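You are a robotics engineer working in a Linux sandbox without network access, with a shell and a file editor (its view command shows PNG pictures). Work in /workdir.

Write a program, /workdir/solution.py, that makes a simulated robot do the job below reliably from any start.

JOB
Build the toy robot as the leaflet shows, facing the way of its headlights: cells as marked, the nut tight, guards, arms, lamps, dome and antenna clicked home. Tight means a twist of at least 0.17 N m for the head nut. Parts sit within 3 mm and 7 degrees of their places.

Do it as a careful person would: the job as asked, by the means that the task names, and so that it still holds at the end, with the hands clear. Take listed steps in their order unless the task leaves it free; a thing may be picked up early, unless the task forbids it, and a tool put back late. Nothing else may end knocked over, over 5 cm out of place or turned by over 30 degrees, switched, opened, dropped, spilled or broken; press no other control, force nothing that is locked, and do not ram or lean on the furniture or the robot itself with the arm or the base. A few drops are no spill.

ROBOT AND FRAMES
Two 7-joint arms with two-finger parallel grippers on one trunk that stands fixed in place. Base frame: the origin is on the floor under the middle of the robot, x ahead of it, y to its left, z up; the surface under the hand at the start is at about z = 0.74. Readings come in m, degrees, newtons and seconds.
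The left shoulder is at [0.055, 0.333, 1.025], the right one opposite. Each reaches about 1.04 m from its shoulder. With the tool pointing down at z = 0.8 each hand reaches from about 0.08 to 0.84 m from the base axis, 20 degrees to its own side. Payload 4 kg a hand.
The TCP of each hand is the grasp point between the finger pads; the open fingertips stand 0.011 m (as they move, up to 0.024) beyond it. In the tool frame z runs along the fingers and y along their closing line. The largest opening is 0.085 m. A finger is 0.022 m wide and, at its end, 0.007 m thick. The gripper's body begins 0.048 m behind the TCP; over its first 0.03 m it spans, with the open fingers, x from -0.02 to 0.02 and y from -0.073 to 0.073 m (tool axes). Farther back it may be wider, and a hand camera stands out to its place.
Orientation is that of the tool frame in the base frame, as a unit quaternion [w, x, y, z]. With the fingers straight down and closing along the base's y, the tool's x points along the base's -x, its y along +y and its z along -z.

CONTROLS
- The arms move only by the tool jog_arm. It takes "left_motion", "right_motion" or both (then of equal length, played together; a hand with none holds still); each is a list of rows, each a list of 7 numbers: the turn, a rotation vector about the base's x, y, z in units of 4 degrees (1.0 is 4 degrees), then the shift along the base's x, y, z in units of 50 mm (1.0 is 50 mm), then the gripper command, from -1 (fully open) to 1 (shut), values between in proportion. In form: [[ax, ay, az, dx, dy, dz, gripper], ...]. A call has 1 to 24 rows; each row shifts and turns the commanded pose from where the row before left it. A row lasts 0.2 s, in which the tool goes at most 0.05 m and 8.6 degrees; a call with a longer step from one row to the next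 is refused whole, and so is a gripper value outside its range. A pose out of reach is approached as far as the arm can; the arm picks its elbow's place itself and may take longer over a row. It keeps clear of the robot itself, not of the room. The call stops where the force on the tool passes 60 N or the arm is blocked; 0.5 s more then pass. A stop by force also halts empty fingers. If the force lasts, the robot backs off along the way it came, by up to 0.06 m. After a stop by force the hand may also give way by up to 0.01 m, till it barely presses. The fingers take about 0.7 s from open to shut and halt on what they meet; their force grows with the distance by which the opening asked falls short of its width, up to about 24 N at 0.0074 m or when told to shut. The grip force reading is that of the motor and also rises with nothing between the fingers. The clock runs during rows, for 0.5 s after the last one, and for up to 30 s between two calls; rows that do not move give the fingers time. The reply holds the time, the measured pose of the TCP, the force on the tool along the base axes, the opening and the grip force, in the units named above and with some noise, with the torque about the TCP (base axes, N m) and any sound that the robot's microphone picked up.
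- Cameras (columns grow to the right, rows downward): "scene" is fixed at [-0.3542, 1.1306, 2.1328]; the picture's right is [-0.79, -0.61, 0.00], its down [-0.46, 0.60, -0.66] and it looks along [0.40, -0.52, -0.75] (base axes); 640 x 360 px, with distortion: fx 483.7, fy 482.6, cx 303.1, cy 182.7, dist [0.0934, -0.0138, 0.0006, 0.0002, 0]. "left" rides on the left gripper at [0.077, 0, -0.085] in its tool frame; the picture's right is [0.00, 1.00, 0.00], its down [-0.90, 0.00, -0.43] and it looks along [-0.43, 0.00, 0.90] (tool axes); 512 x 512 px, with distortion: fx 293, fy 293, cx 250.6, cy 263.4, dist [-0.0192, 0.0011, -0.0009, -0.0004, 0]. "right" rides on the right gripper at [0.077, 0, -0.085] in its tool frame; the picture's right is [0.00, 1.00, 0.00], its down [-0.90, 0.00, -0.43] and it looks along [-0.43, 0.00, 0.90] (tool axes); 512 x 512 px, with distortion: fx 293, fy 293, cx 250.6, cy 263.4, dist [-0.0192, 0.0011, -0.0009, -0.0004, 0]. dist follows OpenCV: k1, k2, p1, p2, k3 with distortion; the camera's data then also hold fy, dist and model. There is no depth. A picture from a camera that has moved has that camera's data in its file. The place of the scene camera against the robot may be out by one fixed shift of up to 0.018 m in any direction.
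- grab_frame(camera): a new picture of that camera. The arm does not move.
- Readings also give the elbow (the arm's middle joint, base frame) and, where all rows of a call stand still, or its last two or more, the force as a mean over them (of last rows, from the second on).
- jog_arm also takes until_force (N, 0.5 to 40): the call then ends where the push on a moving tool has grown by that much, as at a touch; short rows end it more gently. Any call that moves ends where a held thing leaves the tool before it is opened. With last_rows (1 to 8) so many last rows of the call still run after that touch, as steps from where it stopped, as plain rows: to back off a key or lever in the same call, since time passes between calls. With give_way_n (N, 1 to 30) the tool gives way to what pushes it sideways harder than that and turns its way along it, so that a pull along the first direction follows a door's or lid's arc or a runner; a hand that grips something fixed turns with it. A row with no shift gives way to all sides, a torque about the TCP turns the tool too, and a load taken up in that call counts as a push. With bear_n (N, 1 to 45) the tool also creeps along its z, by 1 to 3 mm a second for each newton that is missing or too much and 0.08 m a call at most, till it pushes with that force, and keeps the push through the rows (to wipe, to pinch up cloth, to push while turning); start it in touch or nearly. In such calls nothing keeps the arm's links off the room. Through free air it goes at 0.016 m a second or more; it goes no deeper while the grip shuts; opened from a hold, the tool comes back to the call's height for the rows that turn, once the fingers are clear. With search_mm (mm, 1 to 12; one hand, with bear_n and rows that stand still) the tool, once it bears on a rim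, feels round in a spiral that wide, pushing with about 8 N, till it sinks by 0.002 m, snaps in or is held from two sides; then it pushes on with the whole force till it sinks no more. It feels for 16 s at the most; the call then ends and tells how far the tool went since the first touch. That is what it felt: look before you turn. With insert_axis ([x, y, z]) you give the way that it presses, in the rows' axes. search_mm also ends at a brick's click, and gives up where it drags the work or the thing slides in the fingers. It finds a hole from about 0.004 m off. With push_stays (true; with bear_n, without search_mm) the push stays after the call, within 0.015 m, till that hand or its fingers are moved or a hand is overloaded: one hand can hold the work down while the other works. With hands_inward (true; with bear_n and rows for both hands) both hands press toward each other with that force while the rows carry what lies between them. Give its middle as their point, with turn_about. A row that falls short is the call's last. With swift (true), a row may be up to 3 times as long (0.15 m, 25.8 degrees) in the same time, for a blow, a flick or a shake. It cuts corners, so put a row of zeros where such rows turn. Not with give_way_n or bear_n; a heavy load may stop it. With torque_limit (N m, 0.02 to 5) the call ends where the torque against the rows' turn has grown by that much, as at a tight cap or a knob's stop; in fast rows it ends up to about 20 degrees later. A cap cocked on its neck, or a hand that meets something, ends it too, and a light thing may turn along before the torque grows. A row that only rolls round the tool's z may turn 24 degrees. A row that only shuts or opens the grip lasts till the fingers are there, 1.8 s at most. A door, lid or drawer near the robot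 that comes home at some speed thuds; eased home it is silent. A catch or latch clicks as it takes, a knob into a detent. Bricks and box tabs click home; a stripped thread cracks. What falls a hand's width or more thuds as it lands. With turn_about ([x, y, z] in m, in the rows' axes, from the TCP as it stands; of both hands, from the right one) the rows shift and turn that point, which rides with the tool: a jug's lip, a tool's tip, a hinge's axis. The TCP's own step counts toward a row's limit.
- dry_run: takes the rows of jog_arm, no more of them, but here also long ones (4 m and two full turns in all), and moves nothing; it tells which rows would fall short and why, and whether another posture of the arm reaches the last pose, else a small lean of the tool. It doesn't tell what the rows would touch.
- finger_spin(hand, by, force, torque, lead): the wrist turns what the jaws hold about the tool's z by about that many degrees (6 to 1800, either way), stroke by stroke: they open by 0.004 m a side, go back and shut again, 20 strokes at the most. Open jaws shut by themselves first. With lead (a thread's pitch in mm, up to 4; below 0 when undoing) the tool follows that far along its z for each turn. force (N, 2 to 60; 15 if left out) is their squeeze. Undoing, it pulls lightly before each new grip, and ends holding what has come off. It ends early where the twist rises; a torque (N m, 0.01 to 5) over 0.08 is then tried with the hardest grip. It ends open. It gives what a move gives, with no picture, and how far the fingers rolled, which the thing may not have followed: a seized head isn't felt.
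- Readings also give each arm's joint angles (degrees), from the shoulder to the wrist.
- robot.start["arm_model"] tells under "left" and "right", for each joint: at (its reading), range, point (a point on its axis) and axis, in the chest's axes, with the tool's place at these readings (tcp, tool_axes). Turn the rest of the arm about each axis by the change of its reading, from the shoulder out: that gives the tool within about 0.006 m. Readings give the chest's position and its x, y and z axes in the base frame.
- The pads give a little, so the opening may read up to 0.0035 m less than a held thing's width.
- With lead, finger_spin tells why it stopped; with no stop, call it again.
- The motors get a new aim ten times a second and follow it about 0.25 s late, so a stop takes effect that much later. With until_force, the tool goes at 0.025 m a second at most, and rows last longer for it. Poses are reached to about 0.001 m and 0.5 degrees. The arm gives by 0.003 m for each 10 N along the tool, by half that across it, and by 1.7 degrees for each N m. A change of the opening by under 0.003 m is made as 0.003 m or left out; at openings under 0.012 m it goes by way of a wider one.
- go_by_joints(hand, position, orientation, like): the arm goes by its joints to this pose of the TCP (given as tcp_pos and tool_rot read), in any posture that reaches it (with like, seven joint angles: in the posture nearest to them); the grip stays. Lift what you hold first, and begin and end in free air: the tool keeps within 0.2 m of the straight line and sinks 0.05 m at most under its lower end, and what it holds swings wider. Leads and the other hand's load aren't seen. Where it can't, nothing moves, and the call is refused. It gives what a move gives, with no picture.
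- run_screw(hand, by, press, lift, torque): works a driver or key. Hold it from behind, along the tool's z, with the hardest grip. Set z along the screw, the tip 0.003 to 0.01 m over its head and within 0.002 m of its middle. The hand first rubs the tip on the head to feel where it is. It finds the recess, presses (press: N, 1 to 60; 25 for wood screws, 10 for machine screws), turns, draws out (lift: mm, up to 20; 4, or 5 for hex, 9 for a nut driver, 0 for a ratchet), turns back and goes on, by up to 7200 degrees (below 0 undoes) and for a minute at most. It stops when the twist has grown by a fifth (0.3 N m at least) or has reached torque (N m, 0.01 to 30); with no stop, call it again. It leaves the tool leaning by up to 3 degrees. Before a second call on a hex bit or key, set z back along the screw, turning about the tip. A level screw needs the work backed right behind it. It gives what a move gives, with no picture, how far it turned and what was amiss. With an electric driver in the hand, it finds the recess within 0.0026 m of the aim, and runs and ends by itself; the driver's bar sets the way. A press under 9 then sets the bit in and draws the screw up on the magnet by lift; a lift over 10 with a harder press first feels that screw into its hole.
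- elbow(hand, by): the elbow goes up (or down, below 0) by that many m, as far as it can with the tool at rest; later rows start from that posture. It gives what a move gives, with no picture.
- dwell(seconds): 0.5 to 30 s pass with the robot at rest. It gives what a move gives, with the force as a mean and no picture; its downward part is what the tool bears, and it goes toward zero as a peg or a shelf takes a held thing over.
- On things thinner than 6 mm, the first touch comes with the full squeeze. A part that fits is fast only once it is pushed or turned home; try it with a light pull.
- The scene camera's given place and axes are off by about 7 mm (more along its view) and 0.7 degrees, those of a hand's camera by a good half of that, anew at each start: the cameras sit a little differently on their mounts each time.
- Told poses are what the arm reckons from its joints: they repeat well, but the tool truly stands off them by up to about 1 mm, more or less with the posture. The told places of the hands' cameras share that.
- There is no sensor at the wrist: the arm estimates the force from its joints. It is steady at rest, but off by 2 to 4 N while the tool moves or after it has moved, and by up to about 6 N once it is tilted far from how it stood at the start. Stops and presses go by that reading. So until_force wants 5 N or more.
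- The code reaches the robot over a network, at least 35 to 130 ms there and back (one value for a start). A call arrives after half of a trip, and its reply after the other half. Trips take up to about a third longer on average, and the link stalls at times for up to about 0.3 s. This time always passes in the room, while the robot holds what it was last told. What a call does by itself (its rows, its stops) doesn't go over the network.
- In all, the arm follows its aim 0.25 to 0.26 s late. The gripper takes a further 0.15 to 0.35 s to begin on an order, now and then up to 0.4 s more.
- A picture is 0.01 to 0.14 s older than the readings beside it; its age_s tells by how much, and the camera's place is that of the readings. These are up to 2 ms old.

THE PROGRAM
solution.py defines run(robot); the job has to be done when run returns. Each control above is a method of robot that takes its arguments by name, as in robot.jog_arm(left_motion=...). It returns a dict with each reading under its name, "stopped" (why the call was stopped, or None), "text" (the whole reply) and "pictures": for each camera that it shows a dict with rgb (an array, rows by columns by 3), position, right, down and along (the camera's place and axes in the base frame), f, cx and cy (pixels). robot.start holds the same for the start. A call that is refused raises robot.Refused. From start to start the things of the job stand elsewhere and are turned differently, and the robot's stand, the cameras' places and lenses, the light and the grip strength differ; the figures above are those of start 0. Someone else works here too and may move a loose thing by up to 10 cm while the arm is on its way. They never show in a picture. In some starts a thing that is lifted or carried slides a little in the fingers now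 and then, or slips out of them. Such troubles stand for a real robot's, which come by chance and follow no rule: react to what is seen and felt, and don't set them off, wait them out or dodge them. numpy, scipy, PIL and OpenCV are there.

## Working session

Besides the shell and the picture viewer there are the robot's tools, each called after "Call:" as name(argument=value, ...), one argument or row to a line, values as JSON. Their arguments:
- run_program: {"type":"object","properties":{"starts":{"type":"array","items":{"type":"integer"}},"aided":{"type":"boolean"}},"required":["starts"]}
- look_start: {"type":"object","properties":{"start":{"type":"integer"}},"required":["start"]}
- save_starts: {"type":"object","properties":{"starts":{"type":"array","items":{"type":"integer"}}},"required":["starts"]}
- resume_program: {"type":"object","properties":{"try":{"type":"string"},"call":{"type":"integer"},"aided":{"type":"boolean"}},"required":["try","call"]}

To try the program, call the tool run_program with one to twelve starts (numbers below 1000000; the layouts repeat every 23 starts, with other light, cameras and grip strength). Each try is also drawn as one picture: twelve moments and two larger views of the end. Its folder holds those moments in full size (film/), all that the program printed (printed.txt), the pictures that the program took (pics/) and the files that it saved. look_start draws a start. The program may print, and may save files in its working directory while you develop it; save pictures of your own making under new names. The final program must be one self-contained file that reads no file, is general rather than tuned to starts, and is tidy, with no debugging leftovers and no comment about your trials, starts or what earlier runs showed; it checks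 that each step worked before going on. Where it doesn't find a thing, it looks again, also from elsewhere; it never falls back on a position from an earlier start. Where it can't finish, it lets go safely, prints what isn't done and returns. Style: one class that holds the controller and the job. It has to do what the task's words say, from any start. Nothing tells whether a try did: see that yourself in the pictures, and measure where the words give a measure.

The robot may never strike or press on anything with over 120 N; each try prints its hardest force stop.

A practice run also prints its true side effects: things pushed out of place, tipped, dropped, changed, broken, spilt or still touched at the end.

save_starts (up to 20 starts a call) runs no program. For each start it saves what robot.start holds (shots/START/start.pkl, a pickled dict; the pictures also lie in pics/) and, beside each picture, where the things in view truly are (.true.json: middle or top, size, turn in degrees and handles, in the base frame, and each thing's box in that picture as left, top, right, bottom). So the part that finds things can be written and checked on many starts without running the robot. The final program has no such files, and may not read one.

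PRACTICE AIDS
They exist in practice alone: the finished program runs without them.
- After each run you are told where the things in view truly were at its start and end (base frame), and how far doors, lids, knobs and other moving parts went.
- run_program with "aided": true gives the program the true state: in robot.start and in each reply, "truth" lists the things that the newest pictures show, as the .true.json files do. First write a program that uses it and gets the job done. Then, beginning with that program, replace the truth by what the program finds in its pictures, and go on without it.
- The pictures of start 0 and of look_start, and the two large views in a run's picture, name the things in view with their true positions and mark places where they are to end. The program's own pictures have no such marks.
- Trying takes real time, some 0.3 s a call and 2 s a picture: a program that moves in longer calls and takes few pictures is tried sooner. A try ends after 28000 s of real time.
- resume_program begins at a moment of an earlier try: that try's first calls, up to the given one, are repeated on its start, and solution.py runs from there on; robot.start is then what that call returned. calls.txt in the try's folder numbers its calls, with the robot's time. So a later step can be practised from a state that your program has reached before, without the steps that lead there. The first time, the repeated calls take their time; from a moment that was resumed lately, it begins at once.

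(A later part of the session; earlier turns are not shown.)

```bash
cd /workdir; sed -n 331,640p src/j_job.py
```

```text
        if not there:
            del self.toy[step.label]
            part.T, part.last = None, (parent.T @ step.seat)[:3, 3]
            raise RuntimeError("the %s is not on the toy" % step.label)
        part.T = fit(step.kind.shape, seat, certainty(0.0006, (0.5, 0.5, 2)), views, self.bodies(part), (3, 2, 1.5)).T if seated else found.T
        return seated

    def review(self):
        """Looks the toy over; gives the steps whose parts don't show on it."""
        views, doubtful = [], []
        for yaw in (70, -70):
            for view in self.look_at(moved(self.toy["base"].T, (0, 0, 0.16)), 0.27, slope(yaw, 50)):
                self.track(view, self.toy["base"])
                views.append(view)
        for step in STEPS:
            part = self.toy[step.label]
            pro, contra = contrast(views, part.kind.shape, part.T, [], self.bodies(part))
            if contra > max(pro, 40):
                doubtful.append(step)
        return doubtful

    # ------------------------------------------------------------ handling

    def grasp(self, part, move):
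        """Goes down on a part and shuts the fingers on it."""
        hand, tool = move.hand, part.T @ move.hold
        self.glide(hand, backed_off(tool, 0.045))
        self.creep(hand, tool)
        if apart(self.tool(hand), tool)[0] < 2.5 * MM:
            self.settle(hand, tool)
            self.grip(hand, 0)
            if -4 * MM < self.width(hand) - move.width < 3 * MM:
                part.hold, part.hand, part.width, part.fast = move.hold, hand, self.width(hand), False
                self.held, self.clicked = part, False
                return
            self.grip(hand, move.opening)
        self.glide(hand, backed_off(self.tool(hand), 0.055))
        part.views = []
        raise RuntimeError("the fingers missed the %s" % part.kind.name)

    def take(self, part, move):
        """Picks a loose part up as planned."""
        hand, tool = move.hand, move.start @ move.hold
        part.T = move.start
        part.shunned.append((hand, tool))
        self.reach(hand, backed_off(tool, 0.055), move.opening)
        was_plain = part.plain
        self.inspect(part, self.look(hand))
        if np.any(np.greater(apart(part.T, move.start), (5 * MM, 7))) or was_plain > part.plain:
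            part.shunned.pop()
            raise RuntimeError("the %s lies otherwise than planned" % part.kind.name)
        self.grasp(part, move)
        part.home = part.T
        self.glide(hand, shift(0.025 * UP) @ self.tool(hand), 0.006)

    def let_go(self):
        part, self.held = self.held, None
        part.T = self.tool(part.hand) @ inverse(part.hold)
        self.grip(part.hand, openings(part.width + 0.3 * MM)[1])
        self.glide(part.hand, backed_off(self.tool(part.hand), 0.045), 0.008)

    def set_down(self, goal):
        """Leaves the held part on the mat."""
        part, hand, shape = self.held, self.held.hand, self.held.kind.shape
        self.reach(hand, shift(0.03 * UP) @ goal @ part.hold)
        with contextlib.suppress(RuntimeError):
            self.regard_held(self.look(hand))
        self.settle(hand, shift(0.02 * UP) @ goal @ part.hold)
        self.creep(hand, goal @ part.hold)
        self.let_go()
        upright = aligning(goal[:3, :3] @ side_of(goal)[2, :3], UP) @ goal
        part.T, part.views = standing(shape, upright, np.r_[moved(goal, shape.middle)[:2], MAT_TOP]), []
        self.inspect(part, self.look(hand))

    def put_aside(self):
        """Frees the hand: its part goes back into its stand, or onto a free place of the mat."""
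        part, room = self.held, self.room(self.held)
        if part.kind.name in HOMES:
            return self.set_down(part.home)
        for goals, fines in landings(part.kind, SIDES, free_spot(room), lambda rest: 0.0):
            costs = station_costs(room, goals @ part.hold, part.width, openings(part.width)[1], 0.03)[HANDS.index(part.hand)] + fines
            if np.isfinite(costs.min()):
                return self.set_down(goals[np.argmin(costs)])
        return self.set_down(part.home)

    def best_fitting(self, step, part, room, T):
        return best_move(part, room, T, *seats(step, self.toy[step.parent].T), step.depth + 0.03, step.label == "nut")

    def fetch(self, step):
        """Takes a part for a step, by way of the mat if it can't go on the toy as it lies; gives the move."""
        for _ in range(4):
            plans = []
            for part in self.loose(step.kind):
                if part.T is None:
                    self.recover(part)
                self.study(part)
                plans.append((self.best_fitting(step, part, self.room(part), part.T), part))
            move, part = min(plans, key=lambda plan: plan[0].cost)
            detour, room = Record(cost=np.inf), self.room(part)
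            if move.cost > 6.5:
                detour = best_stopover(part, room, free_spot(self.room()), move.cost, lambda T: self.best_fitting(step, part, room, T).cost)
            if np.isfinite(detour.cost):
                self.take(part, detour)
                part.shunned = []
                self.set_down(detour.goal)
            elif np.isfinite(move.cost):
                self.take(part, move)
                return move
            else:
                break
        raise RuntimeError("no hand can fit the %s as it lies" % step.label)

    def over(self, step, height, peck=(0, 0, 0)):
        """The tool pose that has the held part at a height over its seat, a peck (x, y, yaw) aside."""
        parent = self.toy[step.parent].T
        return nudged(parent @ self.held.seat, np.r_[parent[:3, :3] @ (*peck[:2], height), 0, 0, peck[2]]) @ self.held.hold

    def height(self, step):
        """How high the held part is over its seat."""
        return ((self.tool(self.held.hand) - self.over(step, 0)) @ inverse(self.held.hold))[2, 3]

    def aim_at(self, step, move):
        """Notes in which of its alike poses, and from how high, the held part is to go into its seat."""
        part, parent = self.held, self.toy[step.parent].T
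        part.seat, part.planned = nearest_alike(step.kind, step.seat, inverse(parent) @ move.goal), move.hold
        part.drop = step.drops[np.argmin(np.abs(step.drops - (move.goal - parent @ step.seat)[2, 3]))]

    def align(self, step, doubt=False):
        """Measures the held part and the toy in one picture, and makes sure that the hand still has room at the seat."""
        part, view = self.held, self.look(self.held.hand)
        self.regard_held(view, doubt)
        self.track(view, self.toy[step.parent])
        tool = self.over(step, part.drop + 2 * MM)
        if np.any(np.greater(apart(part.hold, part.planned), (3 * MM, 4))):
            if np.isinf(crowding(self.room(part), [(hand_points(part.width), (np.inf,))], tool[None])[0]):
                raise RuntimeError("the %s has shifted too far in the fingers" % part.kind.name)

    def lower(self, step, peck):
        """Lowers the held part till it is in its seat or meets something. An arm swings in the fingers instead of
        pushing back, so its entry is seen, not felt."""
        hand, drop = self.held.hand, self.held.drop
        floor, probe = drop or -1.5 * MM, (3.5 if step.gate else 6) * MM
        entered = max(min(self.height(step) - 2 * MM, step.depth) - probe, floor)
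        for stage, (target, stride, force) in enumerate(((entered, 0.002, 6), (drop + 4 * MM, 0.005, 12), (floor, 0.002, 8))):
            if target < self.height(step) - 0.3 * MM:
                self.creep(hand, self.over(step, target, peck), stride, force)
            if step.gate and stage == 0:
                self.align(step, doubt=True)
            if self.height(step) > target + 1.8 * MM:
                return

    def insert(self, step):
        """Lowers the held part into its seat, feeling round for the way if it meets a rim."""
        hand, height = self.held.hand, step.depth
        self.align(step)
        if step.gate:
            self.glide(hand, self.over(step, height + 5 * MM, (0, step.gate, 0)))
        for peck in PECKS:
            self.settle(hand, self.over(step, height + 3 * MM))
            self.align(step)
            self.settle(hand, self.over(step, height + 2 * MM, peck))
            self.lower(step, peck)
            if self.height(step) < self.held.drop + step.proud:
                return
            height = self.height(step) if self.height(step) < step.depth - 8 * MM else step.depth
        raise RuntimeError("the %s did not go in" % step.label)

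    def withdraw(self, step):
        """Draws the held part off its seat."""
        rise = step.depth + 5 * MM - self.height(step)
        if rise > 0:
            self.glide(self.held.hand, shift(rise * UP) @ self.tool(self.held.hand), 0.006)
            aside = self.toy[step.parent].T[:3, 1] * step.gate
            self.glide(self.held.hand, shift(aside + 5 * MM * UP) @ self.tool(self.held.hand))

    def tighten(self):
        """Starts the held nut on its thread and spins it till it is tight."""
        part, hand = self.held, self.held.hand
        strokes = int(np.clip((160 - SIDE[hand] * self.joints(hand)[6]) / 8, 1, 24))
        self.play(hand, [(0, 0, 0, 0, 0, -np.radians(8))] * strokes, bear_n=5, insert_axis=[0, 0, -1], torque_limit=0.15)
        self.held = None
        for _ in range(6):
            self.call("finger_spin", hand=hand, by=720, lead=NUT_PITCH, torque=NUT_TORQUE, force=20)
            part.fast = "torque asked" in str(self.state["stopped"])
            if part.fast or self.width(hand) < 0.8 * part.width:
                break
        self.held = part

    def press(self, step, part):
        """Presses on a part with the shut fingers till it clicks; gives a list with a view of it."""
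        parent, seen = self.toy[step.parent], part.T
        part.T = nearest_alike(step.kind, parent.T @ step.seat, seen)
        plan, part.T = best_press(self.room(), moved(part.T, step.click * UP)), seen
        if np.isinf(plan.cost):
            return []
        hand, on_parent, self.clicked = plan.hand, inverse(parent.T) @ plan.tool, False
        self.reach(hand, shift(0.04 * UP) @ plan.tool, 0.0)
        self.track(self.look(hand), parent)
        tool = parent.T @ on_parent
        self.settle(hand, shift(0.02 * UP) @ tool)
        self.creep(hand, shift(-2 * MM * UP) @ tool, 0.003)
        for force in PUSHES:
            if not self.clicked and self.tool(hand)[2, 3] > tool[2, 3] - 4 * MM:
                self.push(hand, force, 0.7 * MM)
        part.fast = self.clicked
        self.glide(hand, shift(0.04 * UP) @ tool)
        return [self.look(hand)]

    def retake(self, step, part):
        """Takes a part that sits askew off the toy again; gives the move that puts it back."""
        move = self.best_fitting(step, part, self.room(part), part.T)
        if np.isinf(move.cost):
            raise RuntimeError("no hand can take the %s again" % step.label)
        part.T = move.start
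        self.reach(move.hand, backed_off(move.start @ move.hold, 0.055), move.opening)
        self.grasp(part, move)
        del self.toy[step.label]
        if step.label == "nut":
            self.held = None
            self.call("finger_spin", hand=move.hand, by=-1800, lead=-NUT_PITCH, force=25)
            self.grip(move.hand, 0)
            self.held = part
        self.aim_at(step, move)
        self.withdraw(step)
        return move

    def place(self, step, move):
        """Fits the held part and lets go of it; gives a list with a view of it."""
        part, hand = self.held, self.held.hand
        self.aim_at(step, move)
        part.shunned = [*part.shunned, (hand, move.goal @ move.hold)]
        self.reach(hand, self.over(step, step.depth + (0.05 if step.gate else 0.03), (0, 2 * step.gate, 0)))
        try:
            self.insert(step)
            for k, force in enumerate(PUSHES[:2] if step.click and not step.gate else ()):
                if not self.clicked:
                    self.push(hand, force, 0.7 * MM * k)
        except RuntimeError:
            if self.held:
                self.withdraw(step)
            else:
                self.toy[step.label], part.T, part.fast = part, self.toy[step.parent].T @ part.seat, self.clicked
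            raise
        part.fast = self.clicked
        if step.label == "nut":
            self.tighten()
        self.toy[step.label] = part
        self.let_go()
        return [self.look(hand)]

    def mount(self, step):
        """One go at a step, from whatever the last one left; tells whether its part is now seen to be home."""
        if self.held:
            self.put_aside()
        views = [] if step.label in self.toy else self.place(step, self.fetch(step))
        part = self.toy[step.label]
        seated = self.check(step, part, views)
        for _ in range(2):
            if step.click and not part.fast:
                seated = self.check(step, part, self.press(step, part))
        if part.fast if step.click else seated and (part.fast or step.label != "nut"):
            return True
        self.place(step, self.retake(step, part))
        return False

    def persist(self, step):
        """Works at a step till it is done; tells whether it is."""
        for _ in range(TRIES):
            try:
                if self.mount(step):
                    return True
            except self.setbacks as setback:
                print("%s: %s" % (step.label, setback))
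        return False

    def clear_away(self):
        """Sets down what is held and takes both hands away from the toy."""
        for _ in range(2):
            if self.held:
                with contextlib.suppress(*self.setbacks):
                    self.put_aside()
        if self.held:
            with contextlib.suppress(*self.setbacks):
                self.creep(self.held.hand, shift(-0.35 * UP) @ self.tool(self.held.hand))
                self.let_go()
        for hand in HANDS * 2:
            self.park(hand)

    def build(self):
        """Does the job; gives the labels of the steps that are not done."""
        remaining = list(STEPS)
        try:
            self.survey()
            for again in (True, False):
                while remaining and self.persist(remaining[0]):
                    del remaining[0]
                if remaining:
                    break
                remaining = self.review() if again else []
        except self.setbacks as setback:
            print(setback)
        self.clear_away()
        return [step.label for step in remaining]


def run(robot):
    remaining = ToyBuilder(robot).build()
    print("Not done: " + ", ".join(remaining) if remaining else "The toy robot is built.")
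```

```bash
cd /workdir; cat src/d_shapes.py src/c_mesh.py
```

```text
PANEL_SLOT, ANTENNA_BLOCK, MAT_HALF = (-105, 160), (-70, -385), (140, 430)


# Each part is drawn as it sits on the finished robot: x to the front, z up, its foot at z = 0.

def base_pieces():
    deck, bay_y = 40, 23
    bay = oblong(25.75, 13.4)
    hull = oblong(55, 45, 6)
    half = np.concatenate([hull[:10], [(-55, 0), (55, 0)]]) - (0, bay_y)
    side = placed(shift(0, bay_y, 0), stack("grey", (half, 8), (half, deck), (bay, deck), (bay, 28)))
    side += block("grey", (-30, 30), (45, 68), (36, deck))
    rib = (15, 3.9)
    side += placed(shift(0, 57, 0), stack("grey", (oblong(*rib), deck), (oblong(*rib), 46.4),
                                             (oblong(rib[0] - 1, rib[1] - 1), 46.4 + 1.5)))
    track = oblong(64, 18, 17.99, 7) + (0, 18)
    side += placed(turn(0, 90), prism("black", track, -67.8, -46.4))
    for x in (-45, -15, 15, 45):
        side += placed(shift(x, 67.8, 18) @ turn(0, -90), turned("gold", (13, 0), (13, 0.4), count=16))
    side += placed(shift(55, 26, 25) @ turn(1, 90), turned("glass", *cap(8, 0, 5.8, 3), count=16))
    marks = []
    for s in (1, -1):
        bar = prism("black", oblong(1.95, 8), deck, deck + 0.1)
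        cross = prism("red", oblong(1.95, 8), deck, deck + 0.1) + prism("red", oblong(8, 1.95), deck, deck + 0.1)
        marks += placed(shift(41 * s, bay_y * s, 0), bar) + placed(shift(41 * s, -bay_y * s, 0), cross)
    square = oblong(5, 5)
    mast = stack("steel", (square, deck), (square, 206.5), (0.75 * square, 208))
    return mirrored(side) + marks + mast + turned("steel", (3, 208), (3, 218), count=12)


def guard_pieces():
    outline = np.array([(-60, 0), (60, 0), (60, 3), (25, 13), (-25, 13), (-60, 3)])
    return placed(turn(0, 90), prism("red", outline, -11.5, 11.5))


def cell_pieces():
    """The cell stands about its middle, its plus end up."""
    r = 12.8
    pieces = turned("navy", (r, -25), (r, 9.7)) + turned("cream", (r, 9.7), (r, 23))
    return pieces + turned("steel", (3.3, 23), (3.3, 25), count=12)


def cover_pieces():
    hole, wall, inside = oblong(5.4, 5.4), oblong(33, 43, 5), oblong(31, 41, 3)
    boss = circle(19.8)
    return stack("blue", (hole, 19), (inside, 19), (inside, 0), (wall, 0), (wall, 21), (boss, 21),
                 (boss, 34), (hole, 34), hollow=True)


def waist_pieces():
    r, hole = 22.75, 7.5
    return turned("black", (hole, 0), (r, 0), (r, 17.8), (hole, 17.8), hollow=True, count=32)


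def torso_pieces():
    hole, wall = oblong(5.4, 5.4), oblong(23, 39, 5.3)
    top, shelf = 68, 43.8
    side = block("blue", (-11.8, 11.8), (39, 63), (34.8, shelf))
    peg = oblong(4.5, 4.5)
    side += placed(shift(0, 52, 0), stack("grey", (peg, shelf), (peg, 56.2), (0.75 * peg, 56.2 + 2)))
    side += prism("gold", np.array([(17.8, 28), (-4.8, 28 + 7), (-4.8, 28 - 7)]), top, top + 0.1)
    front = [(26.7, 30), 23.2, (8.5, 50)]
    back = [(18.4, 22), 15, (8.5, 50)]
    for s, (wall_y, lip_y, zs) in ((1, front), (-1, back)):
        side += block("blue", (s * 23, s * 30.8), wall_y, zs)
        side += block("blue", (s * 28, s * 30.8), (lip_y, wall_y[0]), zs)
        side += block("blue", (s * 23, s * 30.8), (0, wall_y[0]), (zs[0], zs[0] + 3))
    return stack("blue", (hole, 0), (wall, 0), (wall, top), (hole, top), hollow=True) + mirrored(side)


def panel_pieces():
    face = placed(shift(2, 0, 0), block("black", (0, 0.1), (-18.5, 18.5), (32.5, 46)))
    for y, material in ((-12.8, "red"), (0, "gold"), (12.8, "green")):
        face += placed(shift(2, y, 23) @ turn(1, 90), turned(material, (4.8, 0), (4.8, 0.1), count=14))
    return block("cream", (-2, 2), (-26, 26), (0, 54.3)) + face


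def backpack_pieces():
    """The origin is under the antenna's socket; the flange is ahead."""
    top, hole = 50, circle(3.2, 12)
    wall = oblong(10, 18, 4) + (0, 0)
    pieces = stack("gold", (wall, 0), (wall, top), (hole, top), (hole, 38))
    pieces += block("gold", (0 + 10, 15), (-13.5, 13.5), (0, top))
    return pieces + block("gold", (15, 19), (-18, 18), (0, top))


def neck_pieces():
    r, hole = 16.7, 7.5
    return turned("brass", (hole, 0), (r, 0), (r, 12), (hole, 12), hollow=True, count=32)


def head_pieces():
    hole, wall = oblong(5.4, 5.4), oblong(23, 27, 5)
    top, rim, ear = 37.9, 43.8, 23.2
    pieces = stack("grey", (hole, 0), (wall, 0), (wall, top), (hole, top), hollow=True)
    pieces += turned("grey", (14.4, top), (17.3, top), (17.3, rim), (14.4, rim), hollow=True)
    side = block("grey", (-8.8, 8.8), (27, 45), (14, ear))
    side += placed(shift(0, 36.9, 0), turned("steel", (2.6, ear), (2.6, 31.2), count=12))
    side += block("gold", (23, 23 + 0.2), (4, 17.5), (19.5, 30))
    return pieces + mirrored(side) + block("black", (23, 23 + 0.1), (-22.8, 22.8), (4, 34))


def nut_pieces():
    r, hole, step = 12.3, 3.2, 3.2
    return turned("brass", (hole, 0), (8.7, 0), (8.7, step), (r, step), (r, 17.3), (hole, 17.3), hollow=True)


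def arm_pieces():
    """The origin is under the shoulder's socket."""
    hole, cube, peg = oblong(4.3, 4.3), oblong(11, 11, 2.8), oblong(3.5, 3.5)
    pieces = stack("grey", (hole, 14), (hole, 0), (cube, 0), (cube, 20.9), (0.72 * cube, 22))
    pieces += placed(shift(0, 0, 10.6) @ turn(1, 90), turned("black", (8.45, 11), (8.45, 53.6), count=16))
    pieces += block("grey", (53.6, 73.5), (-8.9, 8.9), (0.5, 10.1))
    return pieces + placed(shift(64.7, 0, 0), stack("grey", (peg, 10.1), (peg, 21.4), (0.7 * peg, 21.4 + 2)))


def claw_pieces():
    """The origin is under its square hole."""
    hole, wall, top = oblong(3.7, 3.7), oblong(9, 9) + (0, 0), 12
    section = np.array([(8.9, 0, 0), (8.9, 0, top), (16, 0, top), (16, 0, 0)])
    ring = skin([moved(shift(22.3, 0, 0) @ turn(2, a), section) for a in np.linspace(29, 360 - 29, 21)], "red")
    return stack("red", (hole, 0), (wall, 0), (wall, top), (hole, top), hollow=True) + ring


def antenna_pieces():
    pieces = turned("steel", (2.8, 1.5), (2.8, 13), count=12)
    pieces += turned("black", (6.75, 13), (6.75, 29), (2.3, 32.2), count=16)
    ball = [(5 * np.sin(a), 88 - 5 * np.cos(a)) for a in np.linspace(0.3, 3.0, 7)]
    return pieces + turned("steel", (2, 32.2), (2, 88 - 4), count=12) + turned("red", *ball, count=12)


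def dome_pieces():
    return turned("orange", (18.5, 22), (18.5, 0), (20.8, 0), *cap(20.8, 21, 13), count=32)


def lamp_pieces(colour):
    return turned(colour, (3, 9), (3, 0), (7.15, 0), *cap(7.15, 12.4, 6.9, 4), count=16)


def leaflet_pieces():
    """The card leans back from its foot, which runs along y."""
    return placed(turn(1, 25), block("cream", (0, 2), (-220, 220), (0, 300)))


def stand_pieces():
    """What is fixed on the mat: the panel's slot, the antenna's block and the cells' cradles."""
    slot = stack("wood", *[(o + PANEL_SLOT, z) for o, z in ((oblong(7.5, 32), 0), (oblong(7.5, 32), 14),
                                                             (oblong(2.7, 27), 14), (oblong(2.7, 27), 0.1))])
    cradles = [block("wood", (x - 1.5, x + 1.5), (y - 10, y + 10), (0, 4))[0] for x in (-113, -88) for y in (273, 368)]
    return slot + cradles + prism("wood", oblong(9, 9) + ANTENNA_BLOCK, 0, 11)


def finger_pieces(opening):
    """The hand in its tool frame; only the faces of the pads are drawn exactly."""
    gap, tip = opening / MM / 2 - 0.3, finger_tip(opening) / MM
    face = oblong(11, 18.75, 2.5, 3) + (0, tip - 18.75)
    pad = placed(turn(0, 90), prism("black", face, -gap - 0.2, -gap) + prism("hand", face, -gap - 6.9, -gap - 0.2))
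    back = block("hand", (-9, 9), (gap + 5, gap + 14), (tip - 40, tip - 5))
    links = skin([np.c_[oblong(21, w) + (0, y), np.full(4, z)] for w, y, z in
                  ((30, 46, -90), (18, gap + 17, tip - 48), (11, gap + 9, tip - 37))], "hand")
    return mirrored(pad + back + links) + block("hand", (-20, 20), (-40, 40), (-90, -46))


def finger_tip(opening):
    """How far the finger tips stand beyond the TCP."""
    return -0.0329 + np.sqrt(0.05715 ** 2 - (opening / 2 - 0.005) ** 2)


SHAPES = {name: mesh(pieces) for name, pieces in {
    "base": base_pieces(), "guard": guard_pieces(), "cell": cell_pieces(), "cover": cover_pieces(),
    "waist ring": waist_pieces(), "torso": torso_pieces(), "panel": panel_pieces(),
    "backpack": backpack_pieces(), "neck ring": neck_pieces(), "head": head_pieces(), "nut": nut_pieces(),
    "arm": arm_pieces(), "claw": claw_pieces(), "antenna": antenna_pieces(), "dome": dome_pieces(),
    "red lamp": lamp_pieces("red"), "green lamp": lamp_pieces("green")}.items()}
MAT = mesh(block("mat", (-140, 140), (-430, 430), (-8, 0)), 40)
LEAFLET, STANDS = mesh(leaflet_pieces(), 12), mesh(stand_pieces())

# ---------------------------------------------------------------- shapes (drawn in mm)

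MATERIALS = ("other", "mat", "wood", "blue", "navy", "red", "green", "orange", "gold", "grey",
             "black", "cream", "steel", "brass", "glass", "hand")
MATERIAL = {name: i for i, name in enumerate(MATERIALS)}


def circle(radius, count=24):
    a = np.linspace(0, 2 * np.pi, count, endpoint=False)
    return radius * (1 + 3.3 / count ** 2) * np.c_[np.cos(a), np.sin(a)]


def oblong(half_x, half_y, radius=0.0, count=5):
    """A rectangle, with rounded corners if a radius is given."""
    points = []
    for k, (sx, sy) in enumerate(((1, 1), (-1, 1), (-1, -1), (1, -1))):
        for a in np.radians(90 * k + np.linspace(0, 90, count if radius else 1)):
            points.append((sx * (half_x - radius) + radius * np.cos(a), sy * (half_y - radius) + radius * np.sin(a)))
    return np.array(points)


def resampled(outline, angles):
    """Where rays from the origin cross a convex outline."""
    side = np.roll(outline, -1, axis=0) - outline
    normal = np.c_[side[:, 1], -side[:, 0]]
    rays = np.c_[np.cos(angles), np.sin(angles)]
    return rays / np.max(rays @ (normal / np.sum(normal * outline, axis=1, keepdims=True)).T, axis=1, keepdims=True)


def skin(loops, material, capped=True):
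    """A surface over a sequence of loops with equally many points."""
    rows, count = len(loops), len(loops[0])
    points = np.concatenate(loops)
    a = np.arange((rows - 1) * count)
    b = a - a % count + (a + 1) % count
    faces = [np.c_[a, b, b + count], np.c_[a, b + count, a + count]]
    if capped:
        fan = np.arange(1, count - 1)
        faces += [np.c_[0 * fan, fan + 1, fan], np.c_[0 * fan, fan, fan + 1] + (rows - 1) * count]
    else:
        faces = [f % ((rows - 1) * count) for f in faces]
    return [(points, np.concatenate(faces), MATERIAL[material])]


def stack(material, *levels, hollow=False):
    """A solid through (outline, height) levels; a hollow one closes on its first level."""
    outlines = [o for o, _ in levels]
    if len({len(o) for o in outlines}) > 1:
        angles = np.concatenate([np.arctan2(o[:, 1], o[:, 0]) for o in outlines])
        angles = np.unique(np.round(angles % (2 * np.pi), 6))
        outlines = [resampled(o, angles) for o in outlines]
    loops = [np.c_[o, np.full(len(o), z)] for o, (_, z) in zip(outlines, levels)]
    return skin(loops + loops[:hollow], material, capped=not hollow)


def prism(material, outline, bottom, top):
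    return stack(material, (outline, bottom), (outline, top))


def block(material, xs, ys, zs):
    return prism(material, oblong(np.ptp(xs) / 2, np.ptp(ys) / 2) + (np.mean(xs), np.mean(ys)), *zs)


def turned(material, *profile, hollow=False, count=24):
    """A solid of revolution through (radius, height) points."""
    return stack(material, *[(circle(r, count), z) for r, z in profile], hollow=hollow)


def cap(radius, bottom, height, steps=5):
    """The profile of half an ellipsoid."""
    return [(radius * np.cos(a), bottom + height * np.sin(a)) for a in np.linspace(0, 1.5, steps + 1)]


def placed(T, pieces):
    return [(moved(T, points), faces, material) for points, faces, material in pieces]


def mirrored(pieces):
    """The pieces and their mirror images across the x-z plane."""
    return pieces + [(points * (1, -1, 1), faces[:, ::-1], material) for points, faces, material in pieces]


def mesh(pieces, spacing=2.5):
    """Triangles, edges and surface points of the pieces, in metres."""
    starts = np.cumsum([0] + [len(p[0]) for p in pieces])
    points = np.concatenate([p[0] for p in pieces]) * MM
    faces = np.concatenate([p[1] + s for p, s in zip(pieces, starts)])
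    materials = np.concatenate([np.full(len(p[1]), p[2]) for p in pieces])
    a, b, c = points[faces].transpose(1, 0, 2)
    normals = unit(np.cross(b - a, c - a) / MM ** 2)
    ends = np.sort(np.stack([faces, np.roll(faces, -1, axis=1)], axis=2).reshape(-1, 2), axis=1)
    order = np.lexsort(ends.T)
    edges, beside = ends[order[::2]], (order // 3).reshape(-1, 2)
    bend = angle(normals[beside[:, 0]], normals[beside[:, 1]])
    rng = np.random.default_rng(0)
    area = np.linalg.norm(np.cross(b - a, c - a), axis=1) / 2
    which = rng.choice(len(faces), int(6 * area.sum() / (spacing * MM) ** 2), p=area / area.sum())
    inner = np.einsum("nk,nkj->nj", rng.dirichlet((1, 1, 1), len(which)), points[faces[which]])
    rims = points[edges[bend > 40]]
    rims = (rims[:, :1] + np.linspace(0, 1, 24)[:, None] * (rims[:, 1:] - rims[:, :1])).reshape(-1, 3)
    cloud = np.concatenate([rims, inner])
    cloud = cloud[np.unique(np.round(cloud / (spacing * MM)), axis=0, return_index=True)[1]]
    corners = points[np.unique(faces)]
    centre = (corners.min(0) + corners.max(0)) / 2
    return Record(points=points, faces=faces, materials=materials, normals=normals, cloud=cloud,
                  edges=edges[bend > 1], beside=beside[bend > 1], sharp=bend[bend > 1] > 33,
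                  corners=corners, middle=inner.mean(0), centre=centre, radius=np.linalg.norm(corners - centre, axis=1).max())



def joined(bodies):
    """One shape made of several, each at its pose."""
    gather = lambda piece: np.concatenate([piece(k, shape, T) for k, (shape, T) in enumerate(bodies)])
    first_point, first_face = (np.cumsum([0] + [len(getattr(s, name)) for s, _ in bodies]) for name in ("points", "faces"))
    corners = gather(lambda k, s, T: moved(T, s.corners))
    centre = (corners.min(0) + corners.max(0)) / 2
    return Record(points=gather(lambda k, s, T: moved(T, s.points)), faces=gather(lambda k, s, T: s.faces + first_point[k]),
                  materials=gather(lambda k, s, T: s.materials), normals=gather(lambda k, s, T: s.normals @ T[:3, :3].T),
                  cloud=gather(lambda k, s, T: moved(T, s.cloud)), edges=gather(lambda k, s, T: s.edges + first_point[k]),
                  beside=gather(lambda k, s, T: s.beside + first_face[k]), sharp=gather(lambda k, s, T: s.sharp),
                  corners=corners, middle=moved(bodies[0][1], bodies[0][0].middle), centre=centre,
                  radius=np.linalg.norm(corners - centre, axis=1).max())
```

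```bash
cd /workdir; cat src/g_fit.py src/h_find.py
```

```text
# ---------------------------------------------------------------- fitting shapes to edges

def bystanders(view, shape, T, bodies):
    """Those of the bodies, and the fingers, that may hide a shape or lie right behind it."""
    eye = view.camera[:3, 3]
    centre = moved(T, shape.centre) - eye
    spread = lambda radius, to: np.degrees(np.arcsin(min(1.0, radius / np.linalg.norm(to))))
    near = []
    for other, place in list(bodies) + [(view.fingers, view.tool)]:
        to = moved(place, other.centre) - eye
        if other is not shape or place is not T:
            if angle(centre, to) < spread(shape.radius, centre) + spread(other.radius, to):
                near.append((other, place))
    return near


def edge_places(view, edge, pixels, reach):
    """Where the picture has an edge across from each outline point, and how far to trust it."""
    steps = np.arange(-reach - 2.5, reach + 2.6, 0.5)
    along = edge.normal[:, ::-1] * (1, -1)
    grid = pixels[:, None] + steps[:, None] * edge.normal[:, None]
    profile = sum(cv2.remap(view.image, (grid + k * along[:, None]).astype(np.float32), None, cv2.INTER_CUBIC,
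                            borderMode=cv2.BORDER_REPLICATE).astype(np.float32) for k in (-1, 0, 1)) / 3
    slope = np.linalg.norm(profile[:, 6:-2] - profile[:, 2:-6], axis=2) / 2
    low, here, high = slope[:, :-2], slope[:, 1:-1], slope[:, 2:]
    first, second = (colour_index(view, side) for side in (profile[:, :-10], profile[:, 10:]))
    a, b = edge.materials[:, :1], edge.materials[:, 1:]
    suits = COLOUR_FITS[first, a] * COLOUR_FITS[second, b]
    suits = suits * np.where(a == b, 0.5, 1 - 0.8 * np.maximum(COLOUR_FITS[first, b] * (b > 0), COLOUR_FITS[second, a] * (a > 0)))
    merit = (here >= low) & (here >= high)
    merit = merit * here ** 2 / (here ** 2 + 36) * (0.05 + suits)
    rows = np.arange(len(pixels))
    best = rows, np.argmax(merit * here ** 0.25 * np.exp(-0.5 * (steps[5:-5] / reach) ** 2), axis=1)
    shifts = steps[5:-5][best[1]] + 0.25 * (low - high)[best] / np.minimum((low - 2 * here + high)[best], -1e-6)
    trust = np.minimum(1.0, 2.5 * merit[best]) * np.where(edge.plain, 1.0, 0.4)
    return pixels + np.clip(shifts, -reach - 1, reach + 1)[:, None] * edge.normal, trust


def sighting(view, shape, T, bodies, reach):
    """The outline of a shape in a view, matched to the picture's edges."""
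    size = view.focal[0] * shape.radius / np.linalg.norm(moved(T, shape.centre) - view.camera[:3, 3])
    edge = outline(view, shape, T, bystanders(view, shape, T, bodies), np.clip(size / 25, 1.2, 3.5))
    if edge is not None:
        edge.found, edge.trust = edge_places(view, edge, project(view, moved(T, edge.points))[0], reach)
    return edge


def evidence(view, edge, T, reach):
    """Normal equations for nudging T; the camera may be off by the view's slack (metres)."""
    world = moved(T, edge.points)
    pixels, depth = project(view, world)
    miss = np.sum((edge.found - pixels) * edge.normal, axis=1)
    slope = np.c_[edge.normal * view.focal, -np.sum(edge.normal * (pixels - view.centre), axis=1)]
    slope = slope / depth[:, None] @ view.camera[:3, :3].T
    camera = np.c_[slope, np.cross(world - view.camera[:3, 3], slope)] * view.slack * (1, 1, 1, 2, 2, 2)
    swelling = 0.2 * np.diff(edge.materials == 0, axis=1) * np.where(edge.materials[:, :1] == 0, -1, 1)
    J = np.c_[slope, np.cross(world - T[:3, 3], slope), camera, swelling]
    weight = edge.trust / (1 + (miss / (0.2 + 0.3 * reach)) ** 2) ** 2
    weight = weight / (0.4 ** 2 * (1 + weight.sum() / 120))
    H, b = J.T @ (J * weight[:, None]), J.T @ (weight * miss)
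    through = H[:6, 6:] @ np.linalg.inv(H[6:, 6:] + np.eye(7))
    return H[:6, :6] - through @ H[6:, :6], b[:6] - through @ b[6:], np.minimum(1, 2 * edge.trust) * (np.abs(miss) < 1.2)


def certainty(metres, degrees, frame=None, lever=np.zeros(3)):
    """The information matrix of spreads along, and about, the axes of a frame at the end of a lever."""
    spread = np.r_[np.broadcast_to(metres, 3), np.radians(np.broadcast_to(degrees, 3))]
    carried = np.eye(6)
    carried[:3, 3:] = np.cross(np.eye(3), lever).T
    carried = carried if frame is None else np.kron(np.eye(2), frame[:3, :3].T) @ carried
    return carried.T @ np.diag(spread ** -2.0) @ carried


def fit(shape, guess, prior, views, bodies, reaches=(5, 3, 2, 1.5), start=None):
    """The pose near the guess that suits the views, and the share of its outline that they bear out."""
    T = guess if start is None else start
    H, matched = prior, []
    for reach in reaches:
        edges = [(view, sighting(view, shape, T, bodies, reach)) for view in views]
        for _ in range(3):
            H, b, matched = prior, prior @ offset(guess, T), []
            for view, edge in edges:
                if edge is not None:
                    more_H, more_b, good = evidence(view, edge, T, reach)
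                    H, b, matched = H + more_H, b + more_b, matched + list(good)
            T = nudged(T, np.linalg.solve(H, b))
    return Record(T=T, information=H, seen=len(matched), match=np.sum(matched) / max(len(matched), 1))


def clearly_best(first, others, margin):
    """The first fit, unless another matches better by a margin."""
    return max([first] + [other for other in others if other.match > first.match + margin], key=lambda found: found.match)


def calibrate(views, landmarks, reaches):
    """Corrects the views and the landmarks: for each hand, its camera's mount and the bias of its readings."""
    hands = {hand: 12 * i for i, hand in enumerate(HANDS)}
    first = 12 * len(HANDS)
    prior = linalg.block_diag(*[certainty(4 * MM, 0.6), certainty(0.6 * MM, 1e-3)] * len(HANDS), *[m.prior for m in landmarks])
    guesses = [mark.T for mark in landmarks]
    mounts = {view.hand: inverse(view.tool) @ view.camera for view in views}
    biases = {view.hand: nudged(np.eye(4), offset(view.tool, view.told)) for view in views}
    for reach in reaches:
        bodies = [(mark.shape, mark.T) for mark in landmarks]
        pairs = [(view, k, sighting(view, *body, bodies, reach)) for view in views for k, body in enumerate(bodies)]
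        pairs += [(view, None, sighting(view, view.fingers, view.tool, [], reach)) for view in views]
        for _ in range(3):
            H, b = prior, prior @ np.concatenate(
                [np.r_[offset(MOUNT, mounts[hand]), offset(np.eye(4), biases[hand])] for hand in HANDS]
                + [offset(guess, mark.T) for guess, mark in zip(guesses, landmarks)])
            for view, k, edge in pairs:
                if edge is None:
                    continue
                T = view.tool if k is None else landmarks[k].T
                more_H, more_b, _ = evidence(view, edge, T, reach)
                link, carried = np.zeros((6, len(b))), np.eye(6)
                carried[:3, 3:] = np.cross(T[:3, 3] - view.camera[:3, 3], np.eye(3))
                link[:, hands[view.hand]:][:, :6] = -carried @ np.kron(np.eye(2), view.tool[:3, :3])
                if k is not None:
                    link[:3, hands[view.hand] + 6:][:, :3] = -np.eye(3)
                    link[:, first + 6 * k:][:, :6] = np.eye(6)
                H, b = H + link.T @ more_H @ link, b + link.T @ more_b
            steps = iter(np.linalg.solve(H, b).reshape(-1, 6))
            for hand in HANDS:
                mounts[hand], biases[hand] = nudged(mounts[hand], next(steps)), nudged(biases[hand], next(steps))
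            for mark in landmarks:
                mark.T = nudged(mark.T, next(steps))
            for view in views:
                view.tool = shift(biases[view.hand][:3, 3]) @ view.told
                view.camera = view.tool @ mounts[view.hand]
    return mounts, {hand: bias[:3, 3] for hand, bias in biases.items()}


# ---------------------------------------------------------------- finding things on the bench

SIDES = [np.eye(4), turn(0, 90), turn(0, -90), turn(1, 90), turn(1, -90), turn(0, 180)]
ROUND = 24


def kind_of(name, key, spins, count=1, lies=()):
    """A part's telling material, how many turns about z leave it the same, and the sides that it often lies on."""
    return Record(name=name, shape=SHAPES[name], key=MATERIAL[key], spins=spins, count=count,
                  lies=[SIDES[k] for k in (0, *lies)])


KINDS = {row[0]: kind_of(*row) for row in (
    ("base", "grey", 1), ("torso", "blue", 1), ("cover", "blue", 2), ("head", "grey", 1), ("guard", "red", 2, 2),
    ("panel", "cream", 1), ("antenna", "red", ROUND), ("waist ring", "black", ROUND), ("arm", "black", 1, 2, (1, 2)),
    ("cell", "navy", ROUND, 2, (1,)), ("dome", "orange", ROUND), ("backpack", "gold", 1, 1, (1, 2, 3, 4)),
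    ("neck ring", "brass", ROUND), ("nut", "brass", ROUND, 1, (1, 5)), ("claw", "red", 1, 2),
    ("green lamp", "green", ROUND, 1, (1,)), ("red lamp", "red", ROUND, 1, (1,)))}
# Turns that leave a part's outline the same, but not its face; and those that leave it wholly the same.
TWINS = {"base": turn(2, 180), "torso": turn(2, 180), "head": turn(2, 180), "backpack": shift(0, 0, 0.05) @ turn(0, 180)}
REVERSIBLE = {"waist ring": shift(0, 0, 0.0178) @ turn(0, 180), "neck ring": shift(0, 0, 0.012) @ turn(0, 180),
              "claw": shift(0, 0, 0.012) @ turn(0, 180)}
HOMES = {"panel": shift(np.r_[PANEL_SLOT, 0] * MM) @ turn(2, 180), "antenna": shift(np.r_[ANTENNA_BLOCK, 0] * MM)}
BENCH = np.array([(-0.183, -0.61), (0.34, 0.58)])


def lookup(view, points, table):
    """The entries of a picture-sized table under world points; zero out of view."""
    pixels, depth = project(view, points)
    pixels[depth < 0.02] = -9
    return cv2.remap(table, np.clip(pixels, -9, 999).astype(np.float32), None, cv2.INTER_NEAREST)


def uncovered(view, bodies):
    """The pixels that show neither the fingers nor one of the bodies."""
    size = view.image.shape[1::-1]
    free = render(view, list(bodies) + [(view.fingers, view.tool)], np.r_[0, 0, size], 2).face < 0
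    return cv2.erode(cv2.resize(free.astype(np.float32), size, interpolation=cv2.INTER_NEAREST), np.ones((3, 3)))


def on_bench(view, mat):
    """The pixels that look at the part of the table where things may lie."""
    size = view.image.shape[1::-1]
    pixels = np.stack(np.meshgrid(np.arange(1.5, size[0], 4), np.arange(1.5, size[1], 4)), axis=-1)
    local = moved(inverse(mat), at_height(view, pixels, TABLE_TOP))[..., :2]
    return cv2.resize(np.float32(np.all((local > BENCH[0]) & (local < BENCH[1]), axis=-1)), size)


def best_border(views, places, inside, outside):
    """The place that has wood on the outside of a border and none on its inside."""
    score = np.zeros(len(places))
    for view in views:
        wood = (cv2.blur(COLOUR_FITS[view.tones, MATERIAL["wood"]], (3, 3)) + 1) * uncovered(view, [])
        for k in range(0, len(places), 4000):
            within, beyond = (lookup(view, moved(places[k:k + 4000], side), wood) for side in (inside, outside))
            score[k:k + 4000] += np.sum((beyond - within) * (within * beyond > 0), axis=1)
    return places[np.argmax(score)]


def grid_of(xs, ys, z, yaws):
    x, y, yaw = np.reshape(np.meshgrid(xs, ys, yaws), (3, -1))
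    places = turn(2, yaw)
    places[:, :3, 3] = np.c_[x, y, np.full(len(x), z)]
    return places


def border(half_x, half_y, count):
    """Points along a rectangle's four sides."""
    corners = oblong(half_x, half_y)
    points = np.linspace(corners, np.roll(corners, -1, axis=0), count + 2)[1:-1].reshape(-1, 2)
    return np.c_[points, np.zeros(len(points))] * MM


def find_mat(views):
    places = grid_of(np.arange(0.3, 0.68, 0.008), np.arange(-0.14, 0.26, 0.008), MAT_TOP, (-3, -1.5, 0, 1.5, 3))
    guess = best_border(views, places, border(131, 421, 12), border(149, 439, 12))
    return fit(MAT, guess, certainty((0.01, 0.01, 1e-4), (0.02, 0.02, 2)), views, [], (8, 4, 2))


def find_leaflet(views, mat):
    card = turn(1, -65) @ shift(0.15, 0, 0)
    inside, outside = (moved(card, border(150 + d, 220 + d, 8)) for d in (-12, 12))
    places = mat @ grid_of(np.arange(0.1, 0.46, 0.012), np.arange(-0.5, 0.5, 0.012), TABLE_TOP - MAT_TOP, np.arange(-42, 43, 4))
    guess = best_border(views, places, inside, outside)
    return fit(LEAFLET, guess, certainty((0.01, 0.01, 0.001), (0.1, 0.1, 3)), views, [], (8, 5, 3))


def floor_under(mat, points):
    local = moved(inverse(mat), points)
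    return np.where(np.all(np.abs(local[..., :2]) < np.multiply(MAT_HALF, MM), axis=-1), MAT_TOP, TABLE_TOP)


def standing(shape, orientation, spot):
    """A shape in the given orientation with its middle over a spot and its lowest point on it."""
    R = orientation[:3, :3]
    return pose(spot - np.r_[(R @ shape.middle)[:2], np.min(shape.corners @ R[2])], R)


def settled(shape, T, mat):
    """The pose in which a part comes to rest below T, and how sure that makes it; over the mat's edge it tips."""
    middle = moved(T, shape.middle)
    local = moved(inverse(mat), middle)
    beyond = np.abs(local[:2]) - np.multiply(MAT_HALF, MM)
    edge = mat @ turn(2, 90 * np.argmax(beyond) + 180 * (local[np.argmax(beyond)] < 0))
    tips = np.arange(0, 33, 2) if -2 * MM < beyond.max() < shape.radius else np.zeros(1)
    tipped = shift(middle) @ edge @ turn(1, tips) @ inverse(edge)
    tipped[:, :3, 3] = middle
    tipped = tipped @ shift(-middle) @ T
    points = moved(tipped, shape.cloud)
    lift = np.max(floor_under(mat, points) - points[..., 2], axis=1)
    best = np.argmin(lift + 1e-5 * tips)
    level = np.ptp(floor_under(mat, points[best] + 2 * MM * np.sign(points[best] - middle))) == 0
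    prior = certainty((0.01, 0.01, 3e-4), (1.0, 1.0, 20)) if level else certainty((0.01, 0.01, 0.003), (4, 10, 20), edge)
    return shift(0, 0, lift[best]) @ tipped[best], prior


def likelihood(shape, T, views):
    """How the colours bear a pose out: the area (in square cm) that agrees less that which doesn't, and its share."""
    total = area = 1e-9
    for view in views:
        box = window(view, shape, T, 1)
        if box is not None:
            drawn = render(view, [(shape, T)], box)
            part = np.s_[box[1]:box[3], box[0]:box[2]]
            weight = (drawn.face >= 0) * view.free[part] * (100 * project(view, T[:3, 3])[1] / view.focal[0]) ** 2
            total += np.sum(weight * COLOUR_ODDS[view.tones[part], drawn.materials[drawn.face]]) / 3
            area += weight.sum()
    return total, total / area


def hot_spots(kind, views, mat):
    """Places on the bench that show a part's telling colour, the likeliest first."""
    shape, step = kind.shape, 4 * MM
    x, y = np.meshgrid(*[np.arange(*ends, step) for ends in BENCH.T])
    points = moved(mat, np.stack([x, y, np.full(x.shape, min(abs(shape.middle[2]), 0.03) + 2 * MM)], axis=-1))
    heat = sum(lookup(v, points, np.maximum(COLOUR_ODDS[v.tones, kind.key] - 1, 0) * v.free) for v in views)
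    heat = heat / np.maximum(sum(lookup(v, points, v.free) for v in views), 1)
    size = min(shape.radius, 0.06) / step
    heat = cv2.GaussianBlur(heat, (0, 0), 0.45 * size)
    peaks = (heat == ndimage.maximum_filter(heat, int(1.5 * size))) & (heat > 0.08 * heat.max() + 0.01)
    return points[peaks][np.argsort(-heat[peaks])]


def guesses_at(kind, spot, views, mat, sides):
    """A part on each side and in each heading, slid about a spot to where its colours suit best; best first."""
    shape, spins = kind.shape, kind.spins
    size = min(shape.radius, 0.075)
    scale, half, slide = size / 15, 22, 12
    offsets = np.moveaxis(np.mgrid[-half - slide:half + slide + 1, -half - slide:half + slide + 1], 0, -1)
    points = spot + scale * np.stack([offsets[..., 1], -offsets[..., 0], 0 * offsets[..., 0]], axis=-1)
    merit = lambda v: lookup(v, points[half:-half, half:-half], v.free).mean() / np.linalg.norm(v.camera[:3, 3] - spot) ** 2
    layers = []
    for view in sorted(views, key=merit)[-2:]:
        eye = view.camera[:3, 3]
        overhead = Record(camera=pose(eye, turn(0, 180)), focal=np.full(2, (eye[2] - spot[2]) / scale),
                          centre=half + (eye - spot)[:2] * (1, -1) / scale)
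        odds = {m: lookup(view, points, COLOUR_ODDS[view.tones, m] * view.free) for m in np.unique(shape.materials)}
        layers.append((overhead, odds))
    guesses = []
    for side in sides:
        upright = abs(side[2, 2]) > 0.5
        for yaw in np.arange(0, 360 / (spins if upright else 1), 15):
            T = standing(shape, turn(2, yaw) @ side, np.r_[spot[:2], floor_under(mat, spot)])
            score = 0
            for overhead, odds in layers:
                drawn = render(overhead, [(shape, T)], np.array([0, 0, 2 * half + 1, 2 * half + 1]))
                materials = drawn.materials[drawn.face]
                score = score + sum(cv2.matchTemplate(odds[m], np.float32(materials == m), cv2.TM_CCORR) for m in odds)
            row, column = np.unravel_index(np.argmax(score), score.shape)
            guesses.append((score.max(), shift((column - slide) * scale, (slide - row) * scale, 0) @ T))
    return [T for _, T in sorted(guesses, key=lambda guess: -guess[0])]


def difference(kind, A, B):
    """The angle between two poses of a part, where turns that leave it the same don't count."""
    spins = kind.spins
    if spins == ROUND:
        return angle(A[:3, 2], B[:3, 2])
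    return min(apart(A @ turn(2, 360 * k / spins), B)[1] for k in range(spins))


def judged(kind, guess, prior, views, bodies, reaches=(4, 2.5, 1.5)):
    """A fit with its colour evidence and its merit, which is near 1 for a true find."""
    found = fit(kind.shape, guess, prior, views, bodies, reaches)
    area, fill = likelihood(kind.shape, found.T, views)
    found.merit = (found.match + fill) / 1.6
    found.score = max(area, 0) * found.merit ** 2
    return found


def contrast(views, shape, T, rivals, bodies):
    """The colour evidence for and against a shape at T, from the pixels that would differ with the rivals in its stead."""
    gains = [np.zeros(0)]
    for view in views:
        box = window(view, shape, T, 4)
        if box is not None:
            others = bystanders(view, shape, T, bodies) + [(view.fingers, view.tool)]
            this, that = (drawn.materials[drawn.face] for drawn in (render(view, some + others, box) for some in ([(shape, T)], rivals)))
            differ = ndimage.binary_erosion(this != that, np.ones((2, 2)))
            fits = COLOUR_FITS[view.tones[box[1]:box[3], box[0]:box[2]][differ]]
            fits[:, MATERIAL["other"]] = np.maximum(fits[:, MATERIAL["mat"]], fits[:, MATERIAL["wood"]])
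            gains.append(fits[np.arange(len(fits)), this[differ]] - fits[np.arange(len(fits)), that[differ]])
    gains = np.concatenate(gains)
    return gains[gains > 0].sum(), -gains[gains < 0].sum()


def socket_proof(T, views):
    """Evidence that the backpack's socket, a dark spot, is at the end where T has it."""
    total = 0.0
    for view, (sign, end) in itertools.product(views, ((1, T), (-1, T @ TWINS["backpack"]))):
        spots = moved(end, np.c_[np.r_[circle(1.5, 6), np.zeros((1, 2)), circle(6.5, 8)], np.full(15, 50)] * MM)
        to_eye = view.camera[:3, 3] - spots[6]
        size = view.focal[0] * 6.4 * MM * (end[:3, 2] @ to_eye) / (to_eye @ to_eye)
        grey = lookup(view, spots[None], np.float32(view.image.sum(2)) * view.free)[0]
        if size > 2 and grey.min() > 0:
            total += sign * np.clip(0.78 - grey[:7].min() / np.median(grey[7:]), -0.2, 0.3) * (size - 2) * 2
    return total


def twin_proof(kind, T, views, bodies):
    """Evidence that a part is as at T, not as its twin; it is plain beyond 1 or -1."""
    if kind.name == "backpack":
        return socket_proof(T, views)
    return np.subtract(*contrast(views, kind.shape, T, [(kind.shape, T @ TWINS[kind.name])], bodies)) / 150


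def identify(kind, spot, views, bodies, mat, sides, known=()):
    """The pose at a spot that the views bear out best, and whether it is plain; their free pixels must be marked."""
    twin = TWINS.get(kind.name, REVERSIBLE.get(kind.name, np.eye(4)))
    differs = lambda A, B: min(difference(kind, A, B), difference(kind, A @ twin, B)) > 35
    rivals = list(known)
    for T in guesses_at(kind, spot, views, mat, sides)[:40]:
        if len(rivals) < 5 and all(differs(T, other) for other in rivals):
            rivals.append(T)
    fits = [judged(kind, *settled(kind.shape, T, mat), views, bodies) for T in rivals]
    best = max(fits, key=lambda found: found.score)
    best.lead = best.score / max([found.score for found in fits if differs(found.T, best.T)] + [1e-9])
    if kind.name in TWINS:
        proof = twin_proof(kind, best.T, views, bodies)
        if proof < 0:
            lead, best = best.lead, judged(kind, *settled(kind.shape, best.T @ twin, mat), views, bodies)
            best.lead = lead
        best.lead = min(best.lead, 1 + 0.25 * abs(proof))
    elif kind.name in REVERSIBLE and best.T[2, 2] < -0.5:
        best.T = best.T @ twin
    best.plain = best.lead > 1.25
    return best


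def on_seat(shape, seat, depth, views, bodies):
    """The pose at or over a seat that the views bear out best, and the share of the colours that shows it there."""
    fits = []
    for up in np.r_[0, np.arange(4 * MM, min(depth + 3 * MM, 0.024), 4 * MM), np.arange(0.024, depth + 3 * MM, 7 * MM)]:
        found = fit(shape, shift(up * UP) @ seat, certainty((0.0007, 0.0007, 0.004), (2, 2, 3)), views, bodies, (4, 2.5, 1.5))
        pro, contra = contrast(views, shape, found.T, [], bodies)
        found.share, found.evidence = pro / (pro + contra + 1e-9), pro + contra
        found.merit = found.match + found.share - 0.08 * (apart(found.T, seat)[0] > 2.5 * MM) - 2 / np.sqrt(found.seen + 1)
        fits.append(found)
        if up == 0 and found.match > 0.75 and found.share > 0.9:
            break
    return max(fits, key=lambda found: found.merit)


def mark_free(views, bodies, mat):
    for view in views:
        view.free = uncovered(view, bodies) * on_bench(view, mat)


def search(kind, views, bodies, mat, sides):
    """The best find of a part anywhere on the bench, among what the bodies leave uncovered."""
    mark_free(views, bodies, mat)
    best = Record(merit=0, plain=False)
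    for spot in hot_spots(kind, views, mat)[:5]:
        if best.merit < 0.85:
            best = max(best, identify(kind, spot, views, bodies, mat, sides), key=lambda found: found.merit)
    return best
```

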